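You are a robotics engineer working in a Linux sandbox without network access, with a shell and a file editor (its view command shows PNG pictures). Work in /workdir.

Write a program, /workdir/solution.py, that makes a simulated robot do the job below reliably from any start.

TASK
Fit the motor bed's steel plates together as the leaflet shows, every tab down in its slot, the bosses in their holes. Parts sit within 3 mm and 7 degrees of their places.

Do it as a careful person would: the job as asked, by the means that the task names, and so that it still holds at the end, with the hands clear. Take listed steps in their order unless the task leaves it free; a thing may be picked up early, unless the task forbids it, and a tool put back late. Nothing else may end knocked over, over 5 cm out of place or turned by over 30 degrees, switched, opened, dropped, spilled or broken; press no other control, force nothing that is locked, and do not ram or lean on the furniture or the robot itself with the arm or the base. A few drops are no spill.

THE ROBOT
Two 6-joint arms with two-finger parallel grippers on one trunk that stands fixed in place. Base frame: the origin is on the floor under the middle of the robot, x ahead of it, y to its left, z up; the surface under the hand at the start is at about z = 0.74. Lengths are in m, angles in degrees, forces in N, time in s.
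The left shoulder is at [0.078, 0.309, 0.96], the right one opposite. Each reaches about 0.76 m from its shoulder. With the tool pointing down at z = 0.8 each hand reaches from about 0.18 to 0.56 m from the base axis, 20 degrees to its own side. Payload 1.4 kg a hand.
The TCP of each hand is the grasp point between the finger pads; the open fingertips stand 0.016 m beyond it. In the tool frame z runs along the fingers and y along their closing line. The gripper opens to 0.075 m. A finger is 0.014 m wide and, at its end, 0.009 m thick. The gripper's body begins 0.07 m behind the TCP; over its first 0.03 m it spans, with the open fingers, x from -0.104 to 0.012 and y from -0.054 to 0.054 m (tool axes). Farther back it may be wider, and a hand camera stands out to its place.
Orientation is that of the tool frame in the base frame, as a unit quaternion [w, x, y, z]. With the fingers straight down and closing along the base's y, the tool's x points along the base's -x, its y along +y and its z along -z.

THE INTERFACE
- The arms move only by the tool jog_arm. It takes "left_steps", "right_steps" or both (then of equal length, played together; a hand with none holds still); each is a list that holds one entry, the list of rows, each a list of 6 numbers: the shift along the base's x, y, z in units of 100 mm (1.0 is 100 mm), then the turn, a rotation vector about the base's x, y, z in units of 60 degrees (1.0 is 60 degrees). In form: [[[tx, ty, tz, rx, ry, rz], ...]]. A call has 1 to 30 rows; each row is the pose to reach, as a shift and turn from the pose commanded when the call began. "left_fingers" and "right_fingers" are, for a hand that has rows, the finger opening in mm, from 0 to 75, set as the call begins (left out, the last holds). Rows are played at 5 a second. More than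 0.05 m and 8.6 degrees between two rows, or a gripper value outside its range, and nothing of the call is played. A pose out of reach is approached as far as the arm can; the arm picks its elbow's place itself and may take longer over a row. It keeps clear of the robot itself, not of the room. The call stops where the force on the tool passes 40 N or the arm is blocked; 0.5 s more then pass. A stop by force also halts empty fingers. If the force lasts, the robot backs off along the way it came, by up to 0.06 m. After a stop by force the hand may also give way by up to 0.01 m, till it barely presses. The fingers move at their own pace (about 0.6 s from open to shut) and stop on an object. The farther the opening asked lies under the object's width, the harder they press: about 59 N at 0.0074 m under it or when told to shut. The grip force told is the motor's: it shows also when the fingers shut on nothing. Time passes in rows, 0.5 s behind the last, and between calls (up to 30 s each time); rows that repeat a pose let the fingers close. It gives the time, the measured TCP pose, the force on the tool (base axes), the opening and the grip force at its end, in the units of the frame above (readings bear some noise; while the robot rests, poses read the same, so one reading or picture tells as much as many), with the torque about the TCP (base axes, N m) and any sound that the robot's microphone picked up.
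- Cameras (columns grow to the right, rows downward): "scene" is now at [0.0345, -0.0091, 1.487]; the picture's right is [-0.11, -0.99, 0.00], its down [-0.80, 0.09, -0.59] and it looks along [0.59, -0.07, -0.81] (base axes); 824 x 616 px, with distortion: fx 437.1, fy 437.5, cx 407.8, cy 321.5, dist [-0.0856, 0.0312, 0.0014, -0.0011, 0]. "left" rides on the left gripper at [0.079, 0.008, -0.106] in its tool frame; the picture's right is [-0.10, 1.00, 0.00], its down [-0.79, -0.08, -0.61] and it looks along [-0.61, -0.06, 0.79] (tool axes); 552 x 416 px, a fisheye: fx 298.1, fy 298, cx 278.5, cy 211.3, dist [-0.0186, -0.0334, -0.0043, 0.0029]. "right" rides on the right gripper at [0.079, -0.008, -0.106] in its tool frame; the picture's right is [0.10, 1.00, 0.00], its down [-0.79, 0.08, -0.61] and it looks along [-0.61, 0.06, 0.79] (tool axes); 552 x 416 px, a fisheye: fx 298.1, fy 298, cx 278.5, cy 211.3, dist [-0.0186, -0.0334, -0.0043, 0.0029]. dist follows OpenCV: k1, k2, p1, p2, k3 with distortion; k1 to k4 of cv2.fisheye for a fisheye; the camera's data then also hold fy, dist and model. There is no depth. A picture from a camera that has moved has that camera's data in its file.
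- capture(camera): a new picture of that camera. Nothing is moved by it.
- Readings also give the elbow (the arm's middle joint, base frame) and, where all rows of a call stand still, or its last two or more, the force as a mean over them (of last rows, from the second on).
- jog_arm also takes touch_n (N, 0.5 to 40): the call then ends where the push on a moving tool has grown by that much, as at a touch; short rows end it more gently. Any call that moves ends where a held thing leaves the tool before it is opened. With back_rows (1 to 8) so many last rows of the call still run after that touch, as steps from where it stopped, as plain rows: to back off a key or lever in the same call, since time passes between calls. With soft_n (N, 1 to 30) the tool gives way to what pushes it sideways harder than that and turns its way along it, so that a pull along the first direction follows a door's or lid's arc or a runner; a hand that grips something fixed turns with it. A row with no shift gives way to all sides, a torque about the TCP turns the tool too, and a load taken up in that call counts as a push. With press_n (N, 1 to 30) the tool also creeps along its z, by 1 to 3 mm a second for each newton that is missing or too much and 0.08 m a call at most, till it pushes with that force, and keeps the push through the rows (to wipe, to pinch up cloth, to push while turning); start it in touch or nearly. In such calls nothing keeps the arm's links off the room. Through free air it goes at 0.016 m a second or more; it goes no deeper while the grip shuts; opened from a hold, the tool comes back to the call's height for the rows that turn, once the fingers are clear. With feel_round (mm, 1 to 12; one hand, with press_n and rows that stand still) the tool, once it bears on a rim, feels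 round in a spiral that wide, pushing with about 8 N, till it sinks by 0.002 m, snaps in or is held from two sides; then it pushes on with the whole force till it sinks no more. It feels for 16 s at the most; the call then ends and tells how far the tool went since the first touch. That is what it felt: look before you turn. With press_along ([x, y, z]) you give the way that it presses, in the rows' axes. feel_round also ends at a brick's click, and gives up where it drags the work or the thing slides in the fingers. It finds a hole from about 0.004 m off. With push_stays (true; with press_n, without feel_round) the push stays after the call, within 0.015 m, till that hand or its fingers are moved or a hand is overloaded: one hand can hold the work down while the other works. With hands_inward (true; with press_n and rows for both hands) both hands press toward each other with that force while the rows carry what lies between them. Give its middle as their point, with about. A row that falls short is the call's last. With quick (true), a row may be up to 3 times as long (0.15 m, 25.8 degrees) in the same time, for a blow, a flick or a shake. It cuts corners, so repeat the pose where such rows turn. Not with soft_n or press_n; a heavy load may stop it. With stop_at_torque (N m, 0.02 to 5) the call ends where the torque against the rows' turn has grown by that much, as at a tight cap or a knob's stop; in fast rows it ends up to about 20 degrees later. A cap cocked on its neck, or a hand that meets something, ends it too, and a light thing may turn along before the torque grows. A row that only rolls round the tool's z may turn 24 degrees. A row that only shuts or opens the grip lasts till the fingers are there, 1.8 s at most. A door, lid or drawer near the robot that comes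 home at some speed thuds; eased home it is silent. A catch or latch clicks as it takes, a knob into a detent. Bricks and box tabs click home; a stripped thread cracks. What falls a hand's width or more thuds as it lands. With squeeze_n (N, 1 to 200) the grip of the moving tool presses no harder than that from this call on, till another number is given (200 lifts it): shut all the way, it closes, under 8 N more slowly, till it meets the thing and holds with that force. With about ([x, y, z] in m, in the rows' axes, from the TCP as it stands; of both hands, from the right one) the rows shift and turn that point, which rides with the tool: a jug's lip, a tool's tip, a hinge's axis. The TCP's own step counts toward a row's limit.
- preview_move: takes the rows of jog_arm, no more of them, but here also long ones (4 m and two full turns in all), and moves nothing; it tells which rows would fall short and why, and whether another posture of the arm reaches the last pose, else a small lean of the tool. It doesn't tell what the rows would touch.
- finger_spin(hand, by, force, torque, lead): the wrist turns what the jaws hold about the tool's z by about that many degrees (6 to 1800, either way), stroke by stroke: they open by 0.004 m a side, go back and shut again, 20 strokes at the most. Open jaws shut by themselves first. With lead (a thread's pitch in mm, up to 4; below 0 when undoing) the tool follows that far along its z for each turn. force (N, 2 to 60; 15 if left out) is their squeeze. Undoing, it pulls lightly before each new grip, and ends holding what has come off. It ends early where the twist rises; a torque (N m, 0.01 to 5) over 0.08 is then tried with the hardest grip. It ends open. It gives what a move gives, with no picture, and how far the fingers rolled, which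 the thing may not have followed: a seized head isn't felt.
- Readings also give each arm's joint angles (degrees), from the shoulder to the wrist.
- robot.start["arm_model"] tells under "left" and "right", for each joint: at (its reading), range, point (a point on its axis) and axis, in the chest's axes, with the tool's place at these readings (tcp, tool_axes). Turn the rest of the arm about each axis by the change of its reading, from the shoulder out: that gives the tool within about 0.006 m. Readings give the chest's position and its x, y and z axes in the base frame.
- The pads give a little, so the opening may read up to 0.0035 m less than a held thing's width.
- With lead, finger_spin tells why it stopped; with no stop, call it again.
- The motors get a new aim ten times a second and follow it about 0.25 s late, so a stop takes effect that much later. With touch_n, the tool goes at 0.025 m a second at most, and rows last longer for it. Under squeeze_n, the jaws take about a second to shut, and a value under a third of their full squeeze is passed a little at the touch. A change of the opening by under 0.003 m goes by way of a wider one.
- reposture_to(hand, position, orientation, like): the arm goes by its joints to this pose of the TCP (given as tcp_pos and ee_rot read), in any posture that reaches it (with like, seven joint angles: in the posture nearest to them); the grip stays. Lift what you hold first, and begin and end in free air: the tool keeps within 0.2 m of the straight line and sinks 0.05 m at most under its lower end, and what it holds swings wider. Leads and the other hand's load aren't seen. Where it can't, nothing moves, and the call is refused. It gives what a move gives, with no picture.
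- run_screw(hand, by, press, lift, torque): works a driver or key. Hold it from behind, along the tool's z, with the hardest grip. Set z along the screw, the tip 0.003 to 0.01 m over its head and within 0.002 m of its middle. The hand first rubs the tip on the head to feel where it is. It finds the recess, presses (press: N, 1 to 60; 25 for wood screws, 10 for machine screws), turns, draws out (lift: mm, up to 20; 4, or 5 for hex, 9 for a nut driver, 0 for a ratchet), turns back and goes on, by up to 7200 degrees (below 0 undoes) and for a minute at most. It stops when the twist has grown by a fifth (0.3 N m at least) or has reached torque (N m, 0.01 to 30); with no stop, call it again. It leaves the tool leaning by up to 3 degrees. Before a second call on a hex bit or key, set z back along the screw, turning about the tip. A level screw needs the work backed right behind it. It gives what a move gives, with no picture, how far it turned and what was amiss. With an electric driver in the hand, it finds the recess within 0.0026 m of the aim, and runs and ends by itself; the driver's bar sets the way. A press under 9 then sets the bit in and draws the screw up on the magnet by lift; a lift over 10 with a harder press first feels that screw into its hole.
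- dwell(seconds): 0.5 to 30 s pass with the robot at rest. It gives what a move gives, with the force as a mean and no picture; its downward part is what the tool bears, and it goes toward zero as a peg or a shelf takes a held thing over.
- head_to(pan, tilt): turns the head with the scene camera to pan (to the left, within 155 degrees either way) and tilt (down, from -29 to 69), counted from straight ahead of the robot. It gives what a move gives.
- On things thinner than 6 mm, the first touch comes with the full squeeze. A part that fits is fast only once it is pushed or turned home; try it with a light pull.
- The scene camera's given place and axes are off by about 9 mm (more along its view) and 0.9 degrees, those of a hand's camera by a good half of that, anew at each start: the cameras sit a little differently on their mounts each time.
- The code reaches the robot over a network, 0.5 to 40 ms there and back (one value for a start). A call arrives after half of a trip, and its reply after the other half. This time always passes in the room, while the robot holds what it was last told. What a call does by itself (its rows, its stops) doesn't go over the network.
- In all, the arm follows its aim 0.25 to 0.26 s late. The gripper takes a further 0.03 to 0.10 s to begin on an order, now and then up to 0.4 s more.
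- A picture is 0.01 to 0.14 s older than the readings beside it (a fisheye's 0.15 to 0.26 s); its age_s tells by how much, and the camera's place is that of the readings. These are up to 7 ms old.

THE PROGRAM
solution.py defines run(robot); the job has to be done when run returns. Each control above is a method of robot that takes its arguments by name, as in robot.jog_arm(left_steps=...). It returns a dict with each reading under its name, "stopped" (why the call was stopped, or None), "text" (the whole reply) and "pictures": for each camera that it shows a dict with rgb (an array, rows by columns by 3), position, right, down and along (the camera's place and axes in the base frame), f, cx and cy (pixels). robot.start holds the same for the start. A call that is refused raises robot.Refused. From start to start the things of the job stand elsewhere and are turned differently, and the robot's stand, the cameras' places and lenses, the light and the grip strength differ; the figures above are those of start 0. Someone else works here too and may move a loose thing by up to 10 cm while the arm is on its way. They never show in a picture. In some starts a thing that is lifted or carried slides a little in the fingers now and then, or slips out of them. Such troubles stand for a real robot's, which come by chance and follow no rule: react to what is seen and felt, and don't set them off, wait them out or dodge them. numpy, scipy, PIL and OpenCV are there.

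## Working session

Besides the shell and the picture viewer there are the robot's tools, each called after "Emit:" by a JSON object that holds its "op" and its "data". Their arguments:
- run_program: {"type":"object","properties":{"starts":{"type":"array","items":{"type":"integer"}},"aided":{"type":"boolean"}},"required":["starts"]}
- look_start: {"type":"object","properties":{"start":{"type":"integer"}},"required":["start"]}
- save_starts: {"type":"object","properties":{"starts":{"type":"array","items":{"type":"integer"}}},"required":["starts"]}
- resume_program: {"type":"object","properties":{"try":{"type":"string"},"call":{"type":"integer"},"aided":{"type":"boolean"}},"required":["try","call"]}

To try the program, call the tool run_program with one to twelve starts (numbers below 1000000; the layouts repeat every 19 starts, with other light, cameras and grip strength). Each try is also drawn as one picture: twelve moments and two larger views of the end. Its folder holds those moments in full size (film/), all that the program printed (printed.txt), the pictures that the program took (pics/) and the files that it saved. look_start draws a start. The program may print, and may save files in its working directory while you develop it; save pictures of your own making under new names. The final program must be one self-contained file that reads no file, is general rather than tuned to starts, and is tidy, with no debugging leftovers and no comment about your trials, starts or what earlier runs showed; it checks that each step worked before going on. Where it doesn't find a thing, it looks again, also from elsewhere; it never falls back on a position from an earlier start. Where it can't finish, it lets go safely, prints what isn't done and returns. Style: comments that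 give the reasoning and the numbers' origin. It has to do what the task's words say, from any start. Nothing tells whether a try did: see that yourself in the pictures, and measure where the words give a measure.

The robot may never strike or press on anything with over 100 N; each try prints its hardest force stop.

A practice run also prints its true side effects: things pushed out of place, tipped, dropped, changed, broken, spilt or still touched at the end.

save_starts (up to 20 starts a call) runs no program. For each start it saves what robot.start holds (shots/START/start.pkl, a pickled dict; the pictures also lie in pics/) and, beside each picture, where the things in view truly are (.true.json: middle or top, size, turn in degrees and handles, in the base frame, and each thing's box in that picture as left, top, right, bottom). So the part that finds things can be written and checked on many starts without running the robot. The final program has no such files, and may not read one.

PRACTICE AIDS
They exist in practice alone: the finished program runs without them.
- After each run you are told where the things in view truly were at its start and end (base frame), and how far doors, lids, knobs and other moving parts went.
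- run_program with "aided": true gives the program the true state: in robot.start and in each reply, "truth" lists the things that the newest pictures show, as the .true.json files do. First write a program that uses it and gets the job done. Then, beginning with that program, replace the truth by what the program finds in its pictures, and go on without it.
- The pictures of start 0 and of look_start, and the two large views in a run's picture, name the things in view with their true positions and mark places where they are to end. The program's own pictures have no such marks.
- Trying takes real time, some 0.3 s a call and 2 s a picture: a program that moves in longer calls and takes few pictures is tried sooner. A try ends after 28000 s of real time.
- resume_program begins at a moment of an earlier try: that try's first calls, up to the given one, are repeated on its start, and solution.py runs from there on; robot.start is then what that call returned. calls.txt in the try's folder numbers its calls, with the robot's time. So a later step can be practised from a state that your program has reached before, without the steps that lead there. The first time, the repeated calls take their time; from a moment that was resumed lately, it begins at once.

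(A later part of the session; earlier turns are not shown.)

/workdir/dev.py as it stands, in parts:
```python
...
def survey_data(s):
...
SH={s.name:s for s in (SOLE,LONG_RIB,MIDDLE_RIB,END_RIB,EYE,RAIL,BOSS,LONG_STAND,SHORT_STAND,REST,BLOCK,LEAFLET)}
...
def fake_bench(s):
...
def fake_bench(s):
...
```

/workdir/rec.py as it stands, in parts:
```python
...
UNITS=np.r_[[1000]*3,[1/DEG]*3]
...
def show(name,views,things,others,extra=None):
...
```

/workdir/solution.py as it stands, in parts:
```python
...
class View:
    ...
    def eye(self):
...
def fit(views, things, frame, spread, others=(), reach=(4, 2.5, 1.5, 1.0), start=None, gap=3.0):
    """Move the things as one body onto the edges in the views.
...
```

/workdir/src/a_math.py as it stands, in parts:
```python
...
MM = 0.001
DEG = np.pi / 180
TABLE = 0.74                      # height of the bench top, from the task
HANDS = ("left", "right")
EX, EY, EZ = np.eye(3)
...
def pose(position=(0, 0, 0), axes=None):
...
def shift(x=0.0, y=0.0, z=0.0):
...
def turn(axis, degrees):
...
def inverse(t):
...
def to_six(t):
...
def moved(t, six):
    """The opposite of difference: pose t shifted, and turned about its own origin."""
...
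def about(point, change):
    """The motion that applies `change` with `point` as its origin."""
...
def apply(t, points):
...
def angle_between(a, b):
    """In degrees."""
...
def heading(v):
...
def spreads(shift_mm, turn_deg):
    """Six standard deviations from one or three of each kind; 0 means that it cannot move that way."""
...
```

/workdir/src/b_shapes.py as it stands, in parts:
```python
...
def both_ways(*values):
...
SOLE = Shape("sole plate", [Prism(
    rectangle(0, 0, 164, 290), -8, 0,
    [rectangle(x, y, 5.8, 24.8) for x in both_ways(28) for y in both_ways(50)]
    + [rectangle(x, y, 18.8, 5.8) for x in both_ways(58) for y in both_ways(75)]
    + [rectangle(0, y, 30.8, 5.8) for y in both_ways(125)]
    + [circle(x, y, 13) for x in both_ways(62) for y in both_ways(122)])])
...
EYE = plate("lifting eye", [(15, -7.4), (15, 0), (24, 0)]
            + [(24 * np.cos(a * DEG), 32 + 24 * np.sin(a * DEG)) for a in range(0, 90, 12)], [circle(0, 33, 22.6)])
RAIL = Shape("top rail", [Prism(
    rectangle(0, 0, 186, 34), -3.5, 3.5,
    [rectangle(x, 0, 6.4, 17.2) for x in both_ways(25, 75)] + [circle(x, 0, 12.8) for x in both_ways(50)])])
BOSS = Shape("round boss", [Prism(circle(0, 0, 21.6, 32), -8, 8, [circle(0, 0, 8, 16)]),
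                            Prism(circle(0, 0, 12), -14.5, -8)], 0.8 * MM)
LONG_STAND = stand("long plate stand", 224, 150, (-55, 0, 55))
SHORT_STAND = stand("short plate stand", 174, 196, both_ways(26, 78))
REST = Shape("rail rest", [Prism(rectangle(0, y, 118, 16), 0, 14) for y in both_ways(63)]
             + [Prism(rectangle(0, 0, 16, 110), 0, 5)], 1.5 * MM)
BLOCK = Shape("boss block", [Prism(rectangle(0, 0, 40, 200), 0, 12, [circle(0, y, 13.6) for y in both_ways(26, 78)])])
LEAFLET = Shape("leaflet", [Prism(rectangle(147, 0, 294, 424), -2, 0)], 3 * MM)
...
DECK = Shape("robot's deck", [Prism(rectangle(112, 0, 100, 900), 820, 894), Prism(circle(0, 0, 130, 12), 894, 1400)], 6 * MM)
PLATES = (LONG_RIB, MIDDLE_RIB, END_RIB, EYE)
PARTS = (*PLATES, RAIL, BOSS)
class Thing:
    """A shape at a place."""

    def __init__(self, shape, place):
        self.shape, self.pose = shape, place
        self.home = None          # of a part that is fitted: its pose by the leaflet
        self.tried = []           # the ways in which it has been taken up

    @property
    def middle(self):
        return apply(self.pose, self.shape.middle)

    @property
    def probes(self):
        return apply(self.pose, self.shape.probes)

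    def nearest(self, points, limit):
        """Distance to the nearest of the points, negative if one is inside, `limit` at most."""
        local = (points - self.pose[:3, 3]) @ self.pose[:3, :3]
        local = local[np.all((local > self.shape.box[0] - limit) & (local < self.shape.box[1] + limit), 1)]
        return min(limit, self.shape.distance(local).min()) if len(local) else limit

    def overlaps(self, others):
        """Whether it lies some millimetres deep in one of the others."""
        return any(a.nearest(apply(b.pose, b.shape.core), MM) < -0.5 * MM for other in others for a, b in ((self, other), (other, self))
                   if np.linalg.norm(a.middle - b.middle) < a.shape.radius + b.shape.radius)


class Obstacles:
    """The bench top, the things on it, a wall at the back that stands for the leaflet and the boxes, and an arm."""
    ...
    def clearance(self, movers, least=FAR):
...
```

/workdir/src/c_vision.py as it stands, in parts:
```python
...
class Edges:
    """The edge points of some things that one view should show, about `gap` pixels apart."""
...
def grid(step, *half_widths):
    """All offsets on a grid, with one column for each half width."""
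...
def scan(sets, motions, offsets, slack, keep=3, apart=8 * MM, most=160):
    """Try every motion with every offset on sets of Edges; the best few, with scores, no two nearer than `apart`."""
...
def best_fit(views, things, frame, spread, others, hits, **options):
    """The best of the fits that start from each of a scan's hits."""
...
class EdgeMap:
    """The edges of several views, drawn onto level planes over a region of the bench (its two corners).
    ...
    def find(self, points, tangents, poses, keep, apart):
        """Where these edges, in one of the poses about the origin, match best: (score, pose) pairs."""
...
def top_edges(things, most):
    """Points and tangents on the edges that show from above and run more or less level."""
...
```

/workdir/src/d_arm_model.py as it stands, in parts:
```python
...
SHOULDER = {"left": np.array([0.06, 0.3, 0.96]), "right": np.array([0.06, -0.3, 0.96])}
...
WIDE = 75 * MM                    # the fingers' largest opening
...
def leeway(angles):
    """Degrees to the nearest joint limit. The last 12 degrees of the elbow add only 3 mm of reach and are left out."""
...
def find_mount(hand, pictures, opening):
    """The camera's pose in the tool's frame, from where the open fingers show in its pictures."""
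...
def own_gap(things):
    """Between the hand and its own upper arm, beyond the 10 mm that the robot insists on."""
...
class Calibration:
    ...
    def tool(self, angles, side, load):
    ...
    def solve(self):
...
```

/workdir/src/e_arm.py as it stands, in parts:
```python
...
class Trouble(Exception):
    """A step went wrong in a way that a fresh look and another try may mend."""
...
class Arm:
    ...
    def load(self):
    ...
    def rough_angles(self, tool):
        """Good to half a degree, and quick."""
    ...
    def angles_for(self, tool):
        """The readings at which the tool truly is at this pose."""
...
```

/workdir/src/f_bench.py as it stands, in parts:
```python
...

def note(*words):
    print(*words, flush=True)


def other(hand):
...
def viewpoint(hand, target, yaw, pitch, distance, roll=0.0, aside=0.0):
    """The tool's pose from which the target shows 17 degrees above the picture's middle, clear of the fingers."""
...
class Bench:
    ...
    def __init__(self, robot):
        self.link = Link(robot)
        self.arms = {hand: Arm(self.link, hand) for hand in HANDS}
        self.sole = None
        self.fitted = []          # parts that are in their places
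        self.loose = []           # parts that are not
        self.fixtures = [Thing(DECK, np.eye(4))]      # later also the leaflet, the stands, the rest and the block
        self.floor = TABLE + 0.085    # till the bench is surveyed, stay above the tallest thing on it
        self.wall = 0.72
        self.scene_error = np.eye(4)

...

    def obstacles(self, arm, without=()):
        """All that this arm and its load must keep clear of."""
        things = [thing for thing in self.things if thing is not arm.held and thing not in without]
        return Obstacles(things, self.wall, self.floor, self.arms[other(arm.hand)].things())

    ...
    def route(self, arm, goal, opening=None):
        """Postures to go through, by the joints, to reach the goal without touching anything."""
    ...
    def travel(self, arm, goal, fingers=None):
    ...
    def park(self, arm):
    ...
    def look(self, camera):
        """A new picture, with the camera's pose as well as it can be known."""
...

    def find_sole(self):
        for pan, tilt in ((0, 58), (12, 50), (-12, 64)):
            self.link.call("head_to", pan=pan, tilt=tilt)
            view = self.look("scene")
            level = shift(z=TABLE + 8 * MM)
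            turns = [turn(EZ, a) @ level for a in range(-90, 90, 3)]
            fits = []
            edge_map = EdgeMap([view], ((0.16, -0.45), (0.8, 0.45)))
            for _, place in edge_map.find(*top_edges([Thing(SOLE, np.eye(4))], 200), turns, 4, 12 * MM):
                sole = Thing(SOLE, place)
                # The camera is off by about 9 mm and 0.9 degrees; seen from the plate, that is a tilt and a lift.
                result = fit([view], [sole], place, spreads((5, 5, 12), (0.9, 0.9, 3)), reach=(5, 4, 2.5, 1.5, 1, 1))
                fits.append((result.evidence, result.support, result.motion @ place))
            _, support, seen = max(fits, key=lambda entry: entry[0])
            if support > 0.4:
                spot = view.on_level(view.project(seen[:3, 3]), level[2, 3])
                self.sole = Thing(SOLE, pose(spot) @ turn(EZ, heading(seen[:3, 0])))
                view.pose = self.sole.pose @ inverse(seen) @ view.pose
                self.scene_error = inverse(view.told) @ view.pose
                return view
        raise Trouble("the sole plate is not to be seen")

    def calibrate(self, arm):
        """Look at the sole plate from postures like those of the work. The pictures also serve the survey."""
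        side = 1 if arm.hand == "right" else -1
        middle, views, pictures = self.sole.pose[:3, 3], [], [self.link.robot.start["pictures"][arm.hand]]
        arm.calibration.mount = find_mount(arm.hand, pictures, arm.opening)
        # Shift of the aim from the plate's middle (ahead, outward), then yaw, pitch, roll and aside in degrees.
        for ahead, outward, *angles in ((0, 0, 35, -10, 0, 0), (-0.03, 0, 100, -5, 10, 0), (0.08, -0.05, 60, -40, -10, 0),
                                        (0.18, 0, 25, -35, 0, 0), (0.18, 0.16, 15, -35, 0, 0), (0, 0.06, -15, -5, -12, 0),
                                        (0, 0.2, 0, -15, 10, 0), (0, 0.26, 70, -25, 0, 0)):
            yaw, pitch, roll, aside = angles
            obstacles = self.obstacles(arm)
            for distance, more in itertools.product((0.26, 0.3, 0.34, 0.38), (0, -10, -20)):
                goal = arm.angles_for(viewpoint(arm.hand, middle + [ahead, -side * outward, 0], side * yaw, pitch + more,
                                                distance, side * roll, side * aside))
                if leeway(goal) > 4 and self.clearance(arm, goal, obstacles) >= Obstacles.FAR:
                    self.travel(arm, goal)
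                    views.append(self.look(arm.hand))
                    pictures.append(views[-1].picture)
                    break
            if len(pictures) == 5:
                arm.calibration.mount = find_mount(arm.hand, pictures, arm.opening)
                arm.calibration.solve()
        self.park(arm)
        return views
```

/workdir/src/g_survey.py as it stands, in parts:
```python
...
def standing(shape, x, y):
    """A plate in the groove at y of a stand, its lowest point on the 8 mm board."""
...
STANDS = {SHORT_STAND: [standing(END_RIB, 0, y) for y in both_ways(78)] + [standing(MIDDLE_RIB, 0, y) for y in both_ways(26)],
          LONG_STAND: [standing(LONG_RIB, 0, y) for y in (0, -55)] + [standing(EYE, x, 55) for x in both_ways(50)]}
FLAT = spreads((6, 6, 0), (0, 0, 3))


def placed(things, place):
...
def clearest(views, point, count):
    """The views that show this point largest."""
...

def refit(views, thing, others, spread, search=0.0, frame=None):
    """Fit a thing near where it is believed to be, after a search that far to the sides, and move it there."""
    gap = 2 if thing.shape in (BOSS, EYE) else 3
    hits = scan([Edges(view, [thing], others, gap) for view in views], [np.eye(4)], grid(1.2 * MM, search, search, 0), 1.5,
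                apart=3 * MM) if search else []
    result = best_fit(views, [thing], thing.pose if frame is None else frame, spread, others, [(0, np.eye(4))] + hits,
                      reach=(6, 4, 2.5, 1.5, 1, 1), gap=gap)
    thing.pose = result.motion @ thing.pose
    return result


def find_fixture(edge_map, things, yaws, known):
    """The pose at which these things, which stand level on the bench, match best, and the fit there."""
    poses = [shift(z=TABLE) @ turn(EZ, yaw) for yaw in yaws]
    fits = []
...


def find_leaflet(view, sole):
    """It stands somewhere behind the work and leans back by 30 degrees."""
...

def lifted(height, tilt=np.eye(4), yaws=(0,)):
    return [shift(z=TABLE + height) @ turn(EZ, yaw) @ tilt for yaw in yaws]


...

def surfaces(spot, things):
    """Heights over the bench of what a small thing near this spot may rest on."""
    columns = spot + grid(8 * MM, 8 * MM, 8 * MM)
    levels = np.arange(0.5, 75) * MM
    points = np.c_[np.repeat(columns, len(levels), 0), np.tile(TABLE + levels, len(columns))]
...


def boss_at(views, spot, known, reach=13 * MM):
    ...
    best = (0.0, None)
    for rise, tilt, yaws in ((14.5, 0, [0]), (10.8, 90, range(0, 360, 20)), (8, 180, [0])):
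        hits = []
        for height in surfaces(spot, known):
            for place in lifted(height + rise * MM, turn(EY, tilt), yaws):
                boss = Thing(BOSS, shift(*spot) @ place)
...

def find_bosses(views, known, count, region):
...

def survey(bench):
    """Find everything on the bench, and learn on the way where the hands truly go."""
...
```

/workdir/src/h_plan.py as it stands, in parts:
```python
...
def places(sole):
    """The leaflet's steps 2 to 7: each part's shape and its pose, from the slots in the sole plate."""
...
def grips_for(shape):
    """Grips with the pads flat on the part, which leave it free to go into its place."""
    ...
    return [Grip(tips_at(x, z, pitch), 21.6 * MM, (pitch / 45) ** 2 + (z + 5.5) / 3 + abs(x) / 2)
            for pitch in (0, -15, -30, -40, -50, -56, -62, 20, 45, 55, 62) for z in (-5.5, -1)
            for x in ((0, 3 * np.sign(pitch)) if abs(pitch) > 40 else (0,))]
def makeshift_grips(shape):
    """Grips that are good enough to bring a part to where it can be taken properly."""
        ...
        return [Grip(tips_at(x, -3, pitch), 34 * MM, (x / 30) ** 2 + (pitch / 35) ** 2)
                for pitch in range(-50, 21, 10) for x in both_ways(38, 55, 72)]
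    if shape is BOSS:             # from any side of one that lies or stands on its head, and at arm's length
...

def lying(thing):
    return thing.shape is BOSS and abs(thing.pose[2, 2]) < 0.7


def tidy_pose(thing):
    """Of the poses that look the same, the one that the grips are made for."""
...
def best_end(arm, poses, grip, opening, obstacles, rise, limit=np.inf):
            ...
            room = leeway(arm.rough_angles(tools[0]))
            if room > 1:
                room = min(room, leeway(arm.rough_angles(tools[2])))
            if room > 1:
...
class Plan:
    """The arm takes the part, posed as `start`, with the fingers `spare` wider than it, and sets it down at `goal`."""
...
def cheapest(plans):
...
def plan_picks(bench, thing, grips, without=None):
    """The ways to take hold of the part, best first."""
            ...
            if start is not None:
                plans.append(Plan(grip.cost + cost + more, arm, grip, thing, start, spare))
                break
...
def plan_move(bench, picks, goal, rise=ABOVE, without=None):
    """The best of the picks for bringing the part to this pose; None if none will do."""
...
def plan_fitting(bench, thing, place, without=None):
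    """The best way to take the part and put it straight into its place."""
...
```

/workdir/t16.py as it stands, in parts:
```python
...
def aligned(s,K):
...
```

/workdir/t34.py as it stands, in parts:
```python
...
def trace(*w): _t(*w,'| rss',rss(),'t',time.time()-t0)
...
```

```bash
cd /workdir && python3 - <<'E'
def sub(f,a,b,n=1):
    s=open(f).read(); assert s.count(a)>=1,(f,a); open(f,'w').write(s.replace(a,b) if n==0 else s.replace(a,b,n))
f='src/f_bench.py'
sub(f,'''        self.loose = []           # parts that are not
''','''        self.loose = []           # parts that are not
        self.missing = []         # parts that have to be looked for
''')
sub(f,'''    def find_sole(self):''','''    def look_at(self, arm, target, yaw, pitch, roll=0.0):
        """A picture of the target from about this side, as near as is safe; none if the arm cannot get there."""
        obstacles = self.obstacles(arm)
        for distance, more in itertools.product((0.26, 0.3, 0.34, 0.38), (0, -10, -20)):
            goal = arm.angles_for(viewpoint(arm.hand, target, yaw, pitch + more, distance, roll))
            if leeway(goal) > 4 and self.clearance(arm, goal, obstacles, WIDE) >= Obstacles.FAR and self.route(arm, goal, WIDE):
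                self.travel(arm, goal, fingers=WIDE)
                return [self.look(arm.hand)]
        return []

    def find_sole(self):''')
s=open(f).read(); i=s.index('    def calibrate(self')
s=s[:i]+'''    def calibrate(self, arm):
        """Look at the sole plate from postures like those of the work. The pictures also serve the survey."""
        side = 1 if arm.hand == "right" else -1
        middle, views, first = self.sole.pose[:3, 3], [], self.link.robot.start["pictures"][arm.hand]
        arm.calibration.mount = find_mount(arm.hand, [first], arm.opening)
        # Shift of the aim from the plate's middle (ahead, outward), then yaw, pitch and roll in degrees.
        for number, (ahead, outward, yaw, pitch, roll) in enumerate((
                (0, 0, 35, -10, 0), (-0.03, 0, 100, -5, 10), (0.08, -0.05, 60, -40, -10), (0.18, 0, 25, -35, 0),
                (0.18, 0.16, 15, -35, 0), (0, 0.06, -15, -5, -12), (0, 0.2, 0, -15, 10), (0, 0.26, 70, -25, 0))):
            views += self.look_at(arm, middle + [ahead, -side * outward, 0], side * yaw, pitch, side * roll)
            if number == 3:       # against several backgrounds the fingers show best
                arm.calibration.mount = find_mount(arm.hand, [first] + [view.picture for view in views], arm.opening)
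                arm.calibration.solve()
        self.park(arm)
        return views
'''
open(f,'w').write(s)
sub(f,'''    def obstacles(self, arm, without=()):
        """All that this arm and its load must keep clear of."""
        things = [thing for thing in self.things if thing is not arm.held and thing not in without]
''','''    @property
    def region(self):
        """Two corners of the part of the bench that the arms work on."""
        return np.array([(0.16, -0.66), (self.wall, 0.66)])

    def obstacles(self, arm):
        """All that this arm and its load must keep clear of."""
        things = [thing for thing in self.things if thing is not arm.held]
''')
sub(f,"self.floor = TABLE + 0.085    # till the bench is surveyed, stay above the tallest thing on it","self.floor = TALLEST      # while it is not known what stands where, the arms stay above this")
sub(f,'''def note(*words):''','''TALLEST = TABLE + 0.085           # the plates in their stands, and the finished work, are a little lower than this


def note(*words):''')

f='src/g_survey.py'
s=open(f).read()
i=s.index('def refit(views'); j=s.index('def find_fixture')
s=s[:i]+'''def refit(views, thing, others, spread, frame, motions=None, offsets=None):
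    """Fit a thing near where it is believed to be, and move it there. Motions and offsets widen the search."""
    gap, hits = 2 if thing.shape in (BOSS, EYE) else 3, [(0, np.eye(4))]
    if offsets is not None:
        hits += scan([Edges(view, [thing], others, gap) for view in views], motions or [np.eye(4)], offsets, 1.5, apart=3 * MM)
    result = best_fit(views, [thing], frame, spread, others, hits, reach=(6, 4, 2.5, 1.5, 1, 1), gap=gap)
    thing.pose = result.motion @ thing.pose
    return result


'''+s[j:]
i=s.index('def lifted('); j=s.index('def surfaces(')
s=s[:i]+'''def resting(shape, roll, pitch, base, yaws):
    """Poses over the origin with the shape tilted so (degrees), and its lowest point `base` mm above the bench."""
    tilt = turn(EY, pitch) @ turn(EX, roll)
    return [shift(z=TABLE + base * MM - apply(tilt, shape.points)[:, 2].min()) @ turn(EZ, yaw) @ tilt for yaw in yaws]


def settle(views, thing, others):
    """Fit a roughly placed part; how well it then matches (0 if it sinks into another thing or floats)."""
    spread, gap = {RAIL: (spreads(5, (10, 4, 3)), 4), BOSS: (spreads(3, (2, 2, 8)), 2)}.get(thing.shape, (spreads(5, (8, 6, 4)), 3))
    frame = pose(thing.middle, None if thing.shape is BOSS else thing.pose[:3, :3])
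    result = fit(clearest(views, thing.middle, 5), [thing], frame, spread, others, reach=(5, 3.5, 2.5, 1.5, 1), gap=gap)
    thing.pose = result.motion @ thing.pose
    if result.count < 40 or thing.overlaps(others) or abs(Obstacles(others).clearance([thing])) > 3 * MM:
        return 0.0
    return result.support


def distinct(found):
    """Of (match, thing) pairs, the best that leave each other room."""
    kept = []
    for match, thing in sorted(found, key=lambda entry: -entry[0]):
        if match > 0 and not thing.overlaps([t for _, t in kept]):
            kept.append((match, thing))
    return kept


# How a rail or a plate may come to lie, the likeliest first: roll, pitch and the height of its lowest point. The sole
# plate is 8 mm high, the block and the rest about 13, the stands 26 and the ribs in their places 64.
RAIL_LIES = [(0, 0, 8), (0, 0, 0), (0, 0, 13), (25, 0, 1), (0, 8, 0), (0, 0, 66), (0, 0, 26), (0, 16, 2), (0, 24, 4), (0, 32, 4),
             (50, 0, 2), (90, 0, 2)]
PLATE_LIES = ([(90, 0, base) for base in (0, 8, 26, 64)] + [(0, 0, 8)]
              + [(roll, 0, base) for roll in (70, 110, 50, 130, 30, 15, 155, 180) for base in (4, 20)]
              + [(roll, pitch, 3) for pitch in (12, 24, 38) for roll in (90, 65, 115, 0)])


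def find_flat_parts(views, shape, known, count, region):
    """Rails or plates that are not among the known things, as (match, thing) pairs."""
    edge_map, found, sure = EdgeMap(views, region, known), [], []
    for lie in RAIL_LIES if shape is RAIL else PLATE_LIES:
        poses = resting(shape, *lie, range(0, 360, 4 if shape is RAIL else 6))
        edges = top_edges([Thing(shape, poses[0])], 70)
        for _, motion in edge_map.find(*edges, [place @ inverse(poses[0]) for place in poses], 2 + count, 15 * MM):
            thing = Thing(shape, motion @ poses[0])
            if not thing.overlaps(sure):
                found = distinct(found + [(settle(views, thing, known + sure), thing)])
                sure = [thing for match, thing in found if match > 0.66]
            if len(sure) >= count:
                return found
    return found


'''+s[j:]
s=s.replace('''    for rise, tilt, yaws in ((14.5, 0, [0]), (10.8, 90, range(0, 360, 20)), (8, 180, [0])):''','''    for tilt, yaws in ((0, [0]), (90, range(0, 360, 20)), (180, [0])):''')
s=s.replace("for place in lifted(height + rise * MM, turn(EY, tilt), yaws):","for place in resting(BOSS, 0, tilt, height / MM, yaws):")
s=s.replace("levels = np.arange(0.5, 75) * MM","levels = np.arange(0.5, 80) * MM")
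i=s.index('def survey(bench)')
s=s[:i]+'''def find_parts(views, shape, known, count, region):
    found = find_bosses(views, known, count, region) if shape is BOSS else find_flat_parts(views, shape, known, count, region)
    return found[:count]


def survey(bench):
    """Find everything on the bench, and learn on the way where the hands truly go."""
    for arm in bench.arms.values():
        bench.park(arm)
    views = [bench.find_sole()]
    for arm in bench.arms.values():
        views += bench.calibrate(arm)
    leaflet = find_leaflet(views[0], bench.sole)
    bench.wall = leaflet.pose[0, 3] + 0.04
    known = [bench.sole, leaflet]
    for shape, turns in ((SHORT_STAND, 180), (LONG_STAND, 360), (REST, 180), (BLOCK, 180)):
        things = [Thing(shape, np.eye(4))] + STANDS.get(shape, [])
        place, result = find_fixture(EdgeMap(views, bench.region, known), things, range(0, turns, 3), known)
        known += placed(things, place)
        trace(shape.name, place[:3, 3], result.support)  #DEV
    for thing in known:
        if thing.shape in PLATES:     # they lean in their grooves
            result = refit(clearest(views, thing.middle, 5), thing, known, spreads((4, 1, 0.3), (5, 0.2, 0.7)), thing.pose)
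            trace(thing.shape.name, result.six * UNITS, result.support)  #DEV
    for shape, count in ((RAIL, 2), (BOSS, 4)):
        found = find_parts(views, shape, known, count, bench.region)
        trace(*[(t.shape.name, t.middle.round(3), round(m, 2)) for m, t in found])  #DEV
        found += [(0, Thing(shape, bench.sole.pose)) for _ in range(count - len(found))]
        known += [thing for match, thing in found if match >= CONVINCING]
        bench.missing += [thing for match, thing in found if match < CONVINCING]
    bench.loose = [thing for thing in known if thing.shape in PARTS]
    bench.fixtures += [thing for thing in known[1:] if thing.shape not in PARTS]
    bench.floor = TABLE
'''
s=s.replace('''FLAT = spreads((6, 6, 0), (0, 0, 3))
''','''FLAT = spreads((6, 6, 0), (0, 0, 3))
CONVINCING = 0.55                 # true fits find 0.6 to 0.9 of their edges, false ones about 0.3
''')
open(f,'w').write(s)
E
cat > src/gg_search.py <<'E'


# --------------------------------------------------------------------------------------
# Looking again, when a part has slipped or something has been moved.
# --------------------------------------------------------------------------------------

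def level_frame(thing):
    return pose(thing.middle) @ turn(EZ, heading(thing.pose[:3, 1]) - 90)


def lying(thing):
    return thing.shape is BOSS and abs(thing.pose[2, 2]) < 0.7


def find_near(bench, views, thing, search, turns=(0,)):
    """Fit a resting part within `search` of where it is believed to be; the fit, and the part stays put if it is poor."""
    before, frame = thing.pose, level_frame(thing)
    spread = spreads((4, 4, 0.8), (1, 1, 8 * lying(thing)) if thing.shape is BOSS else (4, 0.7, 3))
    if len(turns) > 1:
        spread = np.maximum(spread, spreads((search / MM, search / MM, 0), (0, 0, max(turns))))
    result = refit(views, thing, bench.things, spread, frame, [about(thing.middle, turn(EZ, a)) for a in turns],
                   grid(max(1.2 * MM, search / 14), search, search, 0))
    trace('near', thing.shape.name, result.six * UNITS, result.support, result.count)  #DEV
    result.good = result.support > 0.42 and result.count >= 25
    if not result.good:
        thing.pose = before
    return result


def look_around(bench, spots):
    """Pictures of the spots from two sides with each free hand, and one from the head."""
    views = []
    for arm in bench.arms.values():
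        bench.park(arm)
    try:
        bench.floor = TALLEST
        for arm in bench.arms.values():
            for spot in spots if arm.held is None else ():
                way = spot - SHOULDER[arm.hand][:2]
                for swing in (-35, 35) if np.linalg.norm(way) < 0.8 else ():
                    steep = np.interp(np.linalg.norm(way), (0.35, 0.65), (-5, -35))
                    views += bench.look_at(arm, np.r_[spot, TABLE], heading(way) + swing, steep)
            bench.park(arm)
    finally:
        bench.floor = TABLE
    return views + [bench.look("scene")]


def around_spot(bench, spot, reach):
    return np.clip([spot - reach, spot + reach], *bench.region)


def review(bench, views):
    """Go over all that these views should show. What has moved is followed, or noted as missing."""
    for base in [bench.sole] + [thing for thing in bench.fixtures if thing.shape not in (DECK, LEAFLET)]:
        group = [base] + (bench.fitted if base is bench.sole else
                          [thing for thing in bench.loose if base.shape in STANDS and base.nearest(thing.probes, 4 * MM) < 3 * MM])
        frame, others = pose([*base.pose[:2, 3], TABLE]), [thing for thing in bench.things if thing not in group]
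        result = fit(clearest(views, base.middle, 4), group, frame, FLAT, others, gap=5)
        motion = result.motion
        if result.count >= 80 and result.support < 0.42:
            edge_map = EdgeMap(views, around_spot(bench, frame[:2, 3], 0.3), others)
            place, result = find_fixture(edge_map, placed(group, inverse(frame)), range(-45, 46, 3), others)
            motion = place @ inverse(frame)
        trace('review', base.shape.name, to_six(inverse(frame) @ motion @ frame) * UNITS, result.support, result.count)  #DEV
        for thing in group if result.count >= 80 and result.support >= 0.42 else ():
            thing.pose = motion @ thing.pose
            thing.home = None if thing.home is None else motion @ thing.home
    held = [arm.held for arm in bench.arms.values()]
    for thing in [thing for thing in bench.loose + bench.fitted if thing not in held]:
        near = [view for view in clearest(views, thing.middle, 3) if np.linalg.norm(thing.middle - view.eye) < 0.42]
        if sum(len(Edges(view, [thing], bench.things)) for view in near) >= 90:
            before = thing.pose
            if not find_near(bench, near, thing, 4 * MM).good:
                lose(bench, thing)
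            elif thing in bench.fitted:
                thing.pose = before


def lose(bench, thing):
    trace('LOSE', thing.shape.name, thing.middle)  #DEV
    for things in (bench.loose, bench.fitted, bench.missing):
        if thing in things:
            things.remove(thing)
    thing.home = None
    bench.missing.append(thing)


def find_missing(bench, views, regions):
    """First where each missing part would most likely have fallen, then anywhere in the regions."""
    def known(thing):
        bench.missing.remove(thing)
        bench.loose.append(thing)
        trace('FOUND', thing.shape.name, thing.middle, thing.pose[2, :3])  #DEV
        show('found', clearest(views, thing.middle, 2), [thing], bench.things)  #DEV
    for thing in list(bench.missing):
        for guess in thing.likely:
            trial = Thing(thing.shape, guess)
            result = find_near(bench, clearest(views, trial.middle, 3), trial, 14 * MM)
            if result.good and result.support > CONVINCING and not trial.overlaps(bench.things):
                thing.pose = trial.pose
                known(thing)
                break
    for region, shape in itertools.product(regions, PARTS):
        wanted = [thing for thing in bench.missing if thing.shape is shape]
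        for thing, (match, found) in zip(wanted, find_parts(views, shape, bench.things, len(wanted), region) if wanted else ()):
            trace('candidate', shape.name, found.middle, found.pose[2, :3], match)  #DEV
            if match > CONVINCING:
                thing.pose = found.pose
                known(thing)
            elif match > 0.4:     # worth a closer look
                thing.pose = found.pose


def search(bench):
    """Look for the missing parts: from where the hands are, then closely, then all over the bench."""
    near = [arm for arm in bench.arms.values() if np.linalg.norm(arm.tool[:3, 3] - bench.missing[0].middle) < 0.2]
    find_missing(bench, [bench.look(arm.hand) for arm in near], [])
    everywhere = [bench.sole.pose[:2, 3] + [x, y] for y in both_ways(0.13, 0.42) for x in (-0.04, 0.2)]
    views = []
    for wide in (False, True, False):
        if bench.missing:
            spot = bench.missing[0].middle[:2]
            views += look_around(bench, everywhere if wide else [spot])
            review(bench, views)
            find_missing(bench, views, [bench.region if wide else around_spot(bench, spot, 0.26)])
    if bench.missing:
        raise Trouble(f"a {bench.missing[0].shape.name} is nowhere to be seen")
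E
python3 - <<'E'
def sub(f,a,b,n=1):
    s=open(f).read(); assert s.count(a)>=1,(f,a); open(f,'w').write(s.replace(a,b) if n==0 else s.replace(a,b,n))
sub('/workdir/src/b_shapes.py','''        self.tried = []           # the ways in which it has been taken up
''','''        self.tried = []           # the ways in which it has been taken up
        self.likely = []          # where it would come to rest if it slipped from the fingers
''')
sub('/workdir/src/h_plan.py','''def lying(thing):
    return thing.shape is BOSS and abs(thing.pose[2, 2]) < 0.7


''','')
E
cat > t37.py <<'E'
# finder test on stored survey views
exec(open('t16.py').read().split("if __name__")[0])
import resource
for s in map(int,sys.argv[1:]):
    sole,views=survey_data(s); t0=time.process_time(); L=find_leaflet(views[0],sole); region=np.array([(0.16,-.66),(L.pose[0,3]+.04,.66)]); K=[sole,L]; out=[]
    old=[Thing(SH[n],p) for n,p in pickle.load(open('v/all%d.pkl'%s,'rb'))]
    for shape, turns in ((SHORT_STAND, 180), (LONG_STAND, 360), (REST, 180), (BLOCK, 180)):
        things=[Thing(shape,np.eye(4))]+STANDS.get(shape,[]); place,r=find_fixture(EdgeMap(views,region,K),things,range(0,turns,3),K); K+=placed(things,place)
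        out.append('%.2f:%.0f'%(r.support,np.linalg.norm(place[:3,3]-[t for t in old if t.shape is shape][0].pose[:3,3])/MM))
    for t in K:
        if t.shape in PLATES: refit(clearest(views,t.middle,5),t,K,spreads((4,1,.3),(5,.2,.7)),t.pose)
    out.append('%.0fs |'%(time.process_time()-t0)); T=aligned(s,K)
    for shape,n in ((RAIL,2),(BOSS,4)):
        F=find_parts(views,shape,K,n,region); K=K+[t for m,t in F]
        for m,r in F:
            t=min([t for t in T if t['name']==shape.name],key=lambda t:np.linalg.norm(t['p']-r.middle)); d=np.linalg.norm(r.middle-t['p'])*1000
            out.append('%.2f:%.0fmm,%.0f/%d'%(m,d,angle_between(r.pose[:3,2],EZ),t['tilt']))
        out.append('%.0fs |'%(time.process_time()-t0))
    print(s,*out,resource.getrusage(0).ru_maxrss//1000,flush=True)
E
(OMP_NUM_THREADS=1 python3 t37.py 0 1 2 3 4 5 6 7 8 9 > v/o1.txt 2>&1 &) ; OMP_NUM_THREADS=1 timeout 560 python3 t37.py 10 11 12 13 14 15 16 17 18; cat v/o1.txt
```

```text
10 0.63:0 0.67:0 0.64:1 0.86:0 21s | 0.78:1mm,16/15 0.78:1mm,1/0 24s | 0.81:1mm,2/0 0.68:1mm,3/0 0.68:2mm,2/0 0.60:1mm,89/90 29s | 223
11 0.68:0 0.71:0 0.79:1 0.91:0 21s | 0.81:0mm,0/0 0.77:556mm,53/25 46s | 0.82:0mm,1/0 0.72:1mm,3/0 0.69:1mm,2/0 0.66:1mm,0/0 49s | 290
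12 0.75:0 0.71:0 0.64:1 0.92:0 19s | 0.85:0mm,0/0 0.84:1mm,0/0 25s | 0.81:0mm,0/0 0.71:1mm,1/0 0.71:1mm,2/0 0.70:1mm,90/90 31s | 290
13 0.64:0 0.68:0 0.77:1 0.88:0 22s | 0.83:1mm,0/0 0.78:1mm,1/0 27s | 0.82:1mm,1/0 0.75:1mm,2/0 0.73:1mm,2/0 0.64:1mm,2/0 30s | 290
14 0.57:0 0.69:0 0.66:0 0.88:0 20s | 0.81:1mm,0/0 0.78:0mm,3/3 22s | 0.76:2mm,3/0 0.73:0mm,2/0 0.67:1mm,2/0 0.61:1mm,1/0 26s | 290
15 0.59:0 0.65:0 0.77:1 0.81:0 18s | 0.84:0mm,0/0 0.78:1mm,22/22 22s | 0.86:0mm,1/0 0.68:2mm,2/0 0.64:2mm,2/0 0.63:2mm,1/0 26s | 290
16 0.66:0 0.67:0 0.78:1 0.78:0 20s | 0.80:1mm,0/0 0.80:1mm,1/0 23s | 0.81:1mm,2/0 0.79:1mm,1/0 0.76:1mm,2/0 0.60:1mm,2/0 32s | 290
17 0.63:0 0.66:0 0.66:1 0.89:0 20s | 0.80:1mm,18/18 0.80:1mm,1/0 27s | 0.79:1mm,2/0 0.71:1mm,3/0 0.64:1mm,2/0 0.56:0mm,1/0 35s | 291
18 0.56:0 0.61:0 0.69:1 0.71:0 21s | 0.77:1mm,0/0 0.70:1mm,6/6 24s | 0.70:1mm,2/0 0.70:1mm,2/0 0.69:0mm,3/0 0.55:1mm,1/0 35s | 291
0 0.65:0 0.68:0 0.82:1 0.86:0 24s | 0.83:1mm,0/0 0.81:1mm,0/0 30s | 0.76:0mm,1/0 0.66:1mm,2/0 0.64:1mm,3/0 0.63:1mm,90/90 36s | 223
1 0.70:0 0.67:0 0.76:1 0.89:0 21s | 0.79:1mm,0/0 0.79:1mm,0/0 28s | 0.77:1mm,1/0 0.77:2mm,1/0 0.73:1mm,2/0 0.69:1mm,2/0 30s | 245
2 0.69:0 0.64:0 0.63:0 0.86:0 21s | 0.78:1mm,17/17 0.73:1mm,0/0 28s | 0.68:1mm,3/0 0.64:1mm,2/0 0.64:1mm,1/0 0.58:2mm,1/0 38s | 253
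3 0.75:0 0.74:0 0.73:1 0.91:0 21s | 0.87:1mm,0/0 0.75:1mm,36/36 50s | 0.81:1mm,1/0 0.72:2mm,2/0 0.71:1mm,91/90 0.70:1mm,2/0 53s | 273
4 0.72:0 0.69:0 0.72:1 0.90:0 20s | 0.81:0mm,1/1 0.77:1mm,0/0 23s | 0.73:1mm,3/0 0.69:1mm,1/0 0.66:1mm,2/0 0.65:1mm,2/0 27s | 273
5 0.66:0 0.62:0 0.78:1 0.82:0 19s | 0.81:0mm,1/0 0.80:0mm,7/7 23s | 0.73:1mm,2/0 0.68:1mm,0/0 0.65:1mm,4/0 0.63:1mm,2/0 28s | 273
6 0.72:0 0.66:0 0.75:1 0.88:0 21s | 0.85:0mm,0/0 0.79:1mm,12/12 32s | 0.81:0mm,1/0 0.72:1mm,3/0 0.69:1mm,2/0 0.69:1mm,3/0 35s | 273
7 0.54:0 0.65:0 0.78:1 0.88:0 21s | 0.80:2mm,1/0 0.75:1mm,6/6 26s | 0.76:1mm,1/0 0.68:1mm,2/0 0.64:2mm,0/0 0.63:2mm,87/90 34s | 304
```

```bash
cd /workdir && cat v/o1.txt | tail -2; cat > t38.py <<'E'
exec(open('dev.py').read())
s=int(sys.argv[1]); sole,views=survey_data(s); old=[Thing(SH[n],p) for n,p in pickle.load(open('v/all%d.pkl'%s,'rb'))]
K=[t for t in old if t.shape not in (RAIL,BOSS)]; L=[t for t in K if t.shape is LEAFLET][0]; region=np.array([(0.16,-.66),(L.pose[0,3]+.04,.66)])
print([(t.middle,t.pose[2,:3]) for t in old if t.shape is RAIL])
_s=settle
def settle(views,thing,others):
    a=thing.middle.copy(); m=_s(views,thing,others); r=fit(clearest(views,thing.middle,5),[thing],thing.pose,spreads(.1,.1),others,reach=(1,),gap=4)
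    if r.count:
      t=np.vstack([e.tangents for e in r.sets]); al=np.abs(t@thing.pose[:3,0])>.8
      print(a*1000,thing.middle*1000,thing.pose[2,:3],'%.2f'%m,r.count,'%.2f %.2f'%(r.each[al].mean(),r.each[~al].mean()),al.sum())
    return m
find_flat_parts(views,RAIL,K,2,region)
E
python3 t38.py 11 2>&1 | head -60
```

```text
7 0.54:0 0.65:0 0.78:1 0.88:0 21s | 0.80:2mm,1/0 0.75:1mm,6/6 26s | 0.76:1mm,1/0 0.68:1mm,2/0 0.64:2mm,0/0 0.63:2mm,87/90 34s | 304
8 0.69:0 0.67:0 0.55:1 0.88:0 20s | 0.82:1mm,1/0 0.81:1mm,0/0 25s | 0.81:1mm,1/0 0.72:1mm,1/0 0.70:1mm,2/0 0.66:1mm,2/0 29s | 304
[(array([ 0.39, -0.04,  0.75]), array([-0.,  0.,  1.])), (array([ 0.67, -0.02,  0.75]), array([0.  , 0.43, 0.9 ]))]
[386.5 -36.  751.5] [386.43 -35.34 751.23] [ 0. -0.  1.] 0.81 1063 0.84 0.81 693
[389.5 -37.5 743.5] [386.14 -35.76 747.7 ] [-0.05  0.02  1.  ] 0.00 592 0.59 0.67 384
[374.5 -24.  743.5] [380.4  -29.31 741.9 ] [-0.04  0.07  1.  ] 0.00 174 0.52 0.45 142
[427.  -69.  743.5] [428.9  -72.28 749.94] [ 0.02 -0.02  1.  ] 0.00 801 0.58 0.18 533
[403.  -48.  743.5] [398.61 -45.6  749.74] [-0.03  0.07  1.  ] 0.00 646 0.65 0.27 464
[386.5 -36.  756.5] [386.41 -35.35 751.15] [-0. -0.  1.] 0.00 1009 0.85 0.84 669
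[398.5 -46.5 756.5] [398.54 -45.9  750.98] [0. 0. 1.] 0.00 938 0.70 0.23 602
[368.5 -21.  756.5] [370.13 -21.06 751.2 ] [-0.  0.  1.] 0.00 932 0.71 0.29 637
[346.   -1.5 756.5] [348.75  -2.35 751.25] [ 0. -0.  1.] 0.00 909 0.69 0.47 593
[281.5 372.  809.5] [283.17 371.73 807.8 ] [-0.06  0.26  0.96] 0.00 140 0.48 0.09 57
[ 233.5 -432.   809.5] [ 234.   -432.62  809.84] [-0.06 -0.17  0.98] 0.00 187 0.36 0.16 101
[ 248.5 -468.   809.5] [ 251.66 -476.28  813.4 ] [-0.03  0.01  1.  ] 0.00 177 0.34 0.24 91
[280.  442.5 809.5] [280.64 442.11 810.73] [0.03 0.23 0.97] 0.00 115 0.45 0.13 47
[226.  352.5 769.5] [228.87 359.2  766.76] [ 0.09 -0.09  0.99] 0.00 184 0.39 0.19 103
[235.  372.  769.5] [237.06 376.06 763.9 ] [-0.1   0.12  0.99] 0.00 181 0.38 0.17 104
[ 236.5 -438.   769.5] [ 237.96 -441.54  766.82] [0.06 0.   1.  ] 0.00 182 0.35 0.17 95
[641.5 -15.  769.5] [649.61 -13.52 763.37] [0.06 0.09 0.99] 0.00 728 0.32 0.30 486
[232.   366.   785.02] [234.51 371.39 779.39] [-0.28 -0.01  0.96] 0.00 130 0.41 0.16 67
[ 334.   -517.5   785.02] [ 332.63 -520.28  782.24] [-0.47  0.07  0.88] 0.00 229 0.39 0.25 132
[281.5  522.   796.25] [279.06 520.97 792.92] [-0.56 -0.1   0.82] 0.00 121 0.23 0.16 57
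[224.5  351.   796.25] [223.59 350.8  794.25] [-0.49  0.13  0.86] 0.00 150 0.33 0.13 80
[227.5  334.5  796.25] [225.73 330.97 791.11] [-0.57  0.13  0.81] 0.00 158 0.24 0.16 84
[505.   510.   757.27] [503.59 514.9  754.63] [-0.   0.8  0.6] 0.74 61 0.74 0.45 45
```

```bash
cd /workdir && python3 - <<'E'
f='src/g_survey.py'
s=open(f).read()
i=s.index('def find_flat_parts'); j=s.index('def surfaces(')
s=s[:i]+'''def find_flat_part(views, shape, known, region):
    """The likeliest rail or plate that is not among the known things, and how well it matches."""
    edge_map, best = EdgeMap(views, region, known), (0.0, None)
    for lie in RAIL_LIES if shape is RAIL else PLATE_LIES:
        poses = resting(shape, *lie, range(0, 360, 4 if shape is RAIL else 6))
        edges = top_edges([Thing(shape, poses[0])], 70)
        for _, motion in edge_map.find(*edges, [place @ inverse(poses[0]) for place in poses], 4, 15 * MM):
            thing = Thing(shape, motion @ poses[0])
            best = max(best, (settle(views, thing, known), thing), key=lambda entry: entry[0])
            if best[0] > 0.62:
                return best
    return best


'''+s[j:]
s=s.replace('''        return 0.0
    return result.support
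''','''        return 0.0
    if thing.shape is BOSS:
        return result.support
    # A seam in the bench would do for the long edges, so the short ones have to match as well.
    long = np.abs(np.vstack([edges.tangents for edges in result.sets]) @ thing.pose[:3, 0]) > 0.8
    return min(result.each[group].sum() / (group.sum() + 4) for group in (long, ~long))
''')
i=s.index('def find_parts('); j=s.index('def survey(')
s=s[:i]+'''def find_parts(views, shape, known, count, region):
    """Up to so many parts of one shape, as (match, thing) pairs."""
    if shape is BOSS:
        return find_bosses(views, known, count, region)[:count]
    found = []
    for _ in range(count):
        found = distinct(found + [find_flat_part(views, shape, known + [thing for _, thing in found], region)])
    return found


'''+s[j:]
open(f,'w').write(s)
E
cat >> src/h_plan.py <<'E'


def free_spots(bench, thing):
    """For each way that the part may rest, the poses where there is room for it and the fingers, the handiest first."""
    shape, others = thing.shape, [other for other in bench.things if other is not thing]
    if shape in PLATES:
        grooves = [stand.pose @ standing(shape, *spot.pose[:2, 3] / MM).pose
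                   for stand in bench.fixtures for spot in STANDS.get(stand.shape, [])]
        plates = Obstacles([other for other in others if other.shape in PARTS])
        return [(place for place in grooves if plates.clearance([Thing(shape, place)]) > 6 * MM)]
    obstacles, edge = Obstacles(others, bench.wall - 0.05, floor=0), bench.sole.probes[:, 0].min()

    def spots(pitch, swings):
        rated = []
        for x, y in grid(0.03, 0.21, 0.57) + [edge + 0.2, 0]:
            way = np.array([x, y]) - SHOULDER[HANDS[int(y < 0)]][:2]
            rated += [(abs(np.linalg.norm(way) - 0.4) + 0.2 * abs(y) + abs(swing) / 1500, x, y, heading(way) + swing) for swing in swings]
        for _, x, y, yaw in sorted(rated):
            there = Thing(shape, shift(x, y) @ resting(shape, 0, pitch, 0, [yaw])[0])
            # Nothing is laid nearer to the bench's edge than the sole plate lies.
            if there.probes[:, 0].min() > edge and obstacles.clearance([there], 26 * MM) >= 26 * MM:
                yield there.pose
    return [spots(0, (0, -30, 30, -60, 60, 90))] if shape is RAIL else [spots(0, [0]), spots(-90, range(-150, 181, 30))]


def plan_laying(bench, picks, place):
    """The best of the picks for laying the part where it can be taken for its place; failing that, anywhere."""
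    fallback = None
    for spots in free_spots(bench, picks[0].thing) if picks else ():
        thing, tries = picks[0].thing, 0
        for spot in itertools.islice(spots, 24 if thing.shape is BOSS else 100):
            plan = plan_move(bench, picks, spot)
            if plan and plan.cost < picks[0].cost + 12:
                onward = plan_fitting(bench, Thing(thing.shape, plan.goal), place, thing)
                if onward and onward.cost < 12:
                    return plan
                fallback, tries = fallback or plan, tries + 1
                if tries == 8:
                    break
    return fallback
E
python3 - <<'E'
def sub(f,a,b,n=1):
    s=open(f).read(); assert s.count(a)>=1,(f,a); open(f,'w').write(s.replace(a,b) if n==0 else s.replace(a,b,n))
f='/workdir/src/h_plan.py'
sub(f,"for pitch in (0, -15, -30, -40, -50, -56, -62, 20, 45, 55, 62) for z in (-5.5, -1)","for pitch in (0, -15, -30, -40, -50, -56, -62, -67, -72, 20, 33, 38) for z in (-5.5, -1)")
sub(f,"for x in both_ways(38, 55, 72)]","for x in both_ways(35, 50)]")
sub(f,'''            if room > 1:
                rated.append(((max(0, 25 - room) / 12) ** 2 - room / 1000, place, tools))''','''            if room > 1 and (np.linalg.norm(tool[:2, 3] - SHOULDER[arm.hand][:2]) > 0.36
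                             or own_gap(arm.things(arm.rough_angles(tools[2]))) > 5 * MM):
                rated.append(((max(0, 25 - room) / 12) ** 2 - room / 1000, place, tools))''')
sub(f,'''                plans.append(Plan(grip.cost + cost + more, arm, grip, thing, start, spare))''','''                # What has been tried on this part, and did not end well, is tried again only for want of better.
                more += 2 * sum(hand == arm.hand and np.allclose(tool, grip.tool) for hand, tool in thing.tried)
                plans.append(Plan(grip.cost + cost + more, arm, grip, thing, start, spare))''')
E
cat > t36.py <<'E'
exec(open('dev.py').read())
for s in map(int,sys.argv[1:]):
    b=fake_bench(s); b.fixtures=[t for t in b.fixtures if t.shape is not DECK]+[Thing(DECK,np.eye(4))]; t0=time.time(); out=[]; P=places(b.sole); small=[t for t in b.loose if t.shape in (RAIL,BOSS)]
    def lay(t):
        g=[p for p in P if p.shape is t.shape][0]; p=plan_laying(b,plan_picks(b,t,grips_for(t.shape)+makeshift_grips(t.shape)),g)
        if p: t.pose=p.goal
        return d(p)+('' if p is None else '>%.2f,%.2f%s'%(*p.goal[:2,3],'L'*lying(t)))
    on=[t for t in small if Obstacles([Thing(SOLE,shift(z=.008)@b.sole.pose)],floor=0).clearance([t])<3*MM]
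    def d(p): return '--' if p is None else '%s%d:%.0f'%(p.arm.hand[0],-round(np.arctan2(p.grip.tool[0,2],-p.grip.tool[2,2])/DEG),p.cost)
    out.append('ON '+' '.join(t.shape.name[-4]+lay(t) for t in sorted(on,key=lambda t:-t.middle[2]))+' %.0fs |'%(time.time()-t0))
    for g in P:
        if g.shape in PLATES: b.loose.remove([t for t in b.loose if t.shape is g.shape][0]); b.fitted.append(g); continue
        C=[t for t in b.loose if t.shape is g.shape]
        if C:
            p=cheapest([plan_fitting(b,t,g) for t in C]); t=p.thing if p else C[0]; o=g.shape.name[-4].upper()+d(p)
            if not p: o+='(%.3f,t%.0f,%s)'%(min(np.linalg.norm((t.middle-SHOULDER[h])[:2]) for h in HANDS),angle_between(t.pose[:3,2],EZ),lay(t))+d(plan_fitting(b,t,g))
            out.append(o); b.loose.remove(t)
        b.fitted.append(g)
    print(s,*out,'%.0fs'%(time.time()-t0),flush=True)
E
export OMP_NUM_THREADS=1; (python3 t37.py 11 3 6 > v/o1.txt 2>&1;  python3 t36.py 0 1 2 3 4 5 6 7 >> v/o1.txt 2>&1 ) &  timeout 560 python3 t36.py 8 9 10 11 12 13 14 15 16 17 18; wait; cat v/o1.txt
```

```text
11 0.68:0 0.71:0 0.79:1 0.91:0 22s | 0.79:0mm,0/0 0.73:1mm,25/25 35s | 0.82:0mm,1/0 0.72:1mm,3/0 0.69:1mm,2/0 0.66:1mm,0/0 39s | 216
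3 0.75:0 0.74:0 0.73:1 0.91:0 21s | 0.81:1mm,0/0 0.69:1mm,36/36 53s | 0.81:1mm,1/0 0.72:2mm,2/0 0.71:1mm,91/90 0.70:1mm,2/0 56s | 280
6 0.72:0 0.66:0 0.75:1 0.88:0 22s | 0.79:0mm,0/0 0.74:1mm,12/12 38s | 0.81:0mm,1/0 0.72:1mm,3/0 0.69:1mm,2/0 0.69:1mm,3/0 41s | 280
Traceback (most recent call last):
  File "/workdir/t36.py", line 10, in <module>
    out.append('ON '+' '.join(t.shape.name[-4]+lay(t) for t in sorted(on,key=lambda t:-t.middle[2]))+' %.0fs |'%(time.time()-t0))
                     ~~~~~~~~^^^^^^^^^^^^^^^^^^^^^^^^^^^^^^^^^^^^^^^^^^^^^^^^^^^^^^^^^^^^^^^^^^^^^^^
  File "/workdir/t36.py", line 10, in <genexpr>
    out.append('ON '+' '.join(t.shape.name[-4]+lay(t) for t in sorted(on,key=lambda t:-t.middle[2]))+' %.0fs |'%(time.time()-t0))
                                               ~~~^^^
  File "/workdir/t36.py", line 5, in lay
    g=[p for p in P if p.shape is t.shape][0]; p=plan_laying(b,plan_picks(b,t,grips_for(t.shape)+makeshift_grips(t.shape)),g)
                                                 ~~~~~~~~~~~^^^^^^^^^^^^^^^^^^^^^^^^^^^^^^^^^^^^^^^^^^^^^^^^^^^^^^^^^^^^^^^^^
  File "/workdir/src/h_plan.py", line 216, in plan_laying
    plan = plan_move(bench, picks, spot)
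  File "/workdir/src/h_plan.py", line 171, in plan_move
    goals = [goal @ s for s in (HALF_TURNS if lying(Thing(thing.shape, goal)) else symmetries(thing.shape))]
                                              ~~~~~^^^^^^^^^^^^^^^^^^^^^^^^^^
  File "/workdir/src/gg_search.py", line 12, in lying
    return thing.shape is BOSS and abs(thing.pose[2, 2]) < 0.7
                                       ~~~~~~~~~~^^^^^^
IndexError: too many indices for array: array is 1-dimensional, but 2 were indexedTraceback (most recent call last):
  File "/workdir/t36.py", line 10, in <module>
    out.append('ON '+' '.join(t.shape.name[-4]+lay(t) for t in sorted(on,key=lambda t:-t.middle[2]))+' %.0fs |'%(time.time()-t0))
                     ~~~~~~~~^^^^^^^^^^^^^^^^^^^^^^^^^^^^^^^^^^^^^^^^^^^^^^^^^^^^^^^^^^^^^^^^^^^^^^^
  File "/workdir/t36.py", line 10, in <genexpr>
    out.append('ON '+' '.join(t.shape.name[-4]+lay(t) for t in sorted(on,key=lambda t:-t.middle[2]))+' %.0fs |'%(time.time()-t0))
                                               ~~~^^^
  File "/workdir/t36.py", line 5, in lay
    g=[p for p in P if p.shape is t.shape][0]; p=plan_laying(b,plan_picks(b,t,grips_for(t.shape)+makeshift_grips(t.shape)),g)
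                                                 ~~~~~~~~~~~^^^^^^^^^^^^^^^^^^^^^^^^^^^^^^^^^^^^^^^^^^^^^^^^^^^^^^^^^^^^^^^^^
  File "/workdir/src/h_plan.py", line 216, in plan_laying
    plan = plan_move(bench, picks, spot)
  File "/workdir/src/h_plan.py", line 171, in plan_move
    goals = [goal @ s for s in (HALF_TURNS if lying(Thing(thing.shape, goal)) else symmetries(thing.shape))]
                                              ~~~~~^^^^^^^^^^^^^^^^^^^^^^^^^^
  File "/workdir/src/gg_search.py", line 12, in lying
    return thing.shape is BOSS and abs(thing.pose[2, 2]) < 0.7
                                       ~~~~~~~~~~^^^^^^
IndexError: too many indices for array: array is 1-dimensional, but 2 were indexed
```

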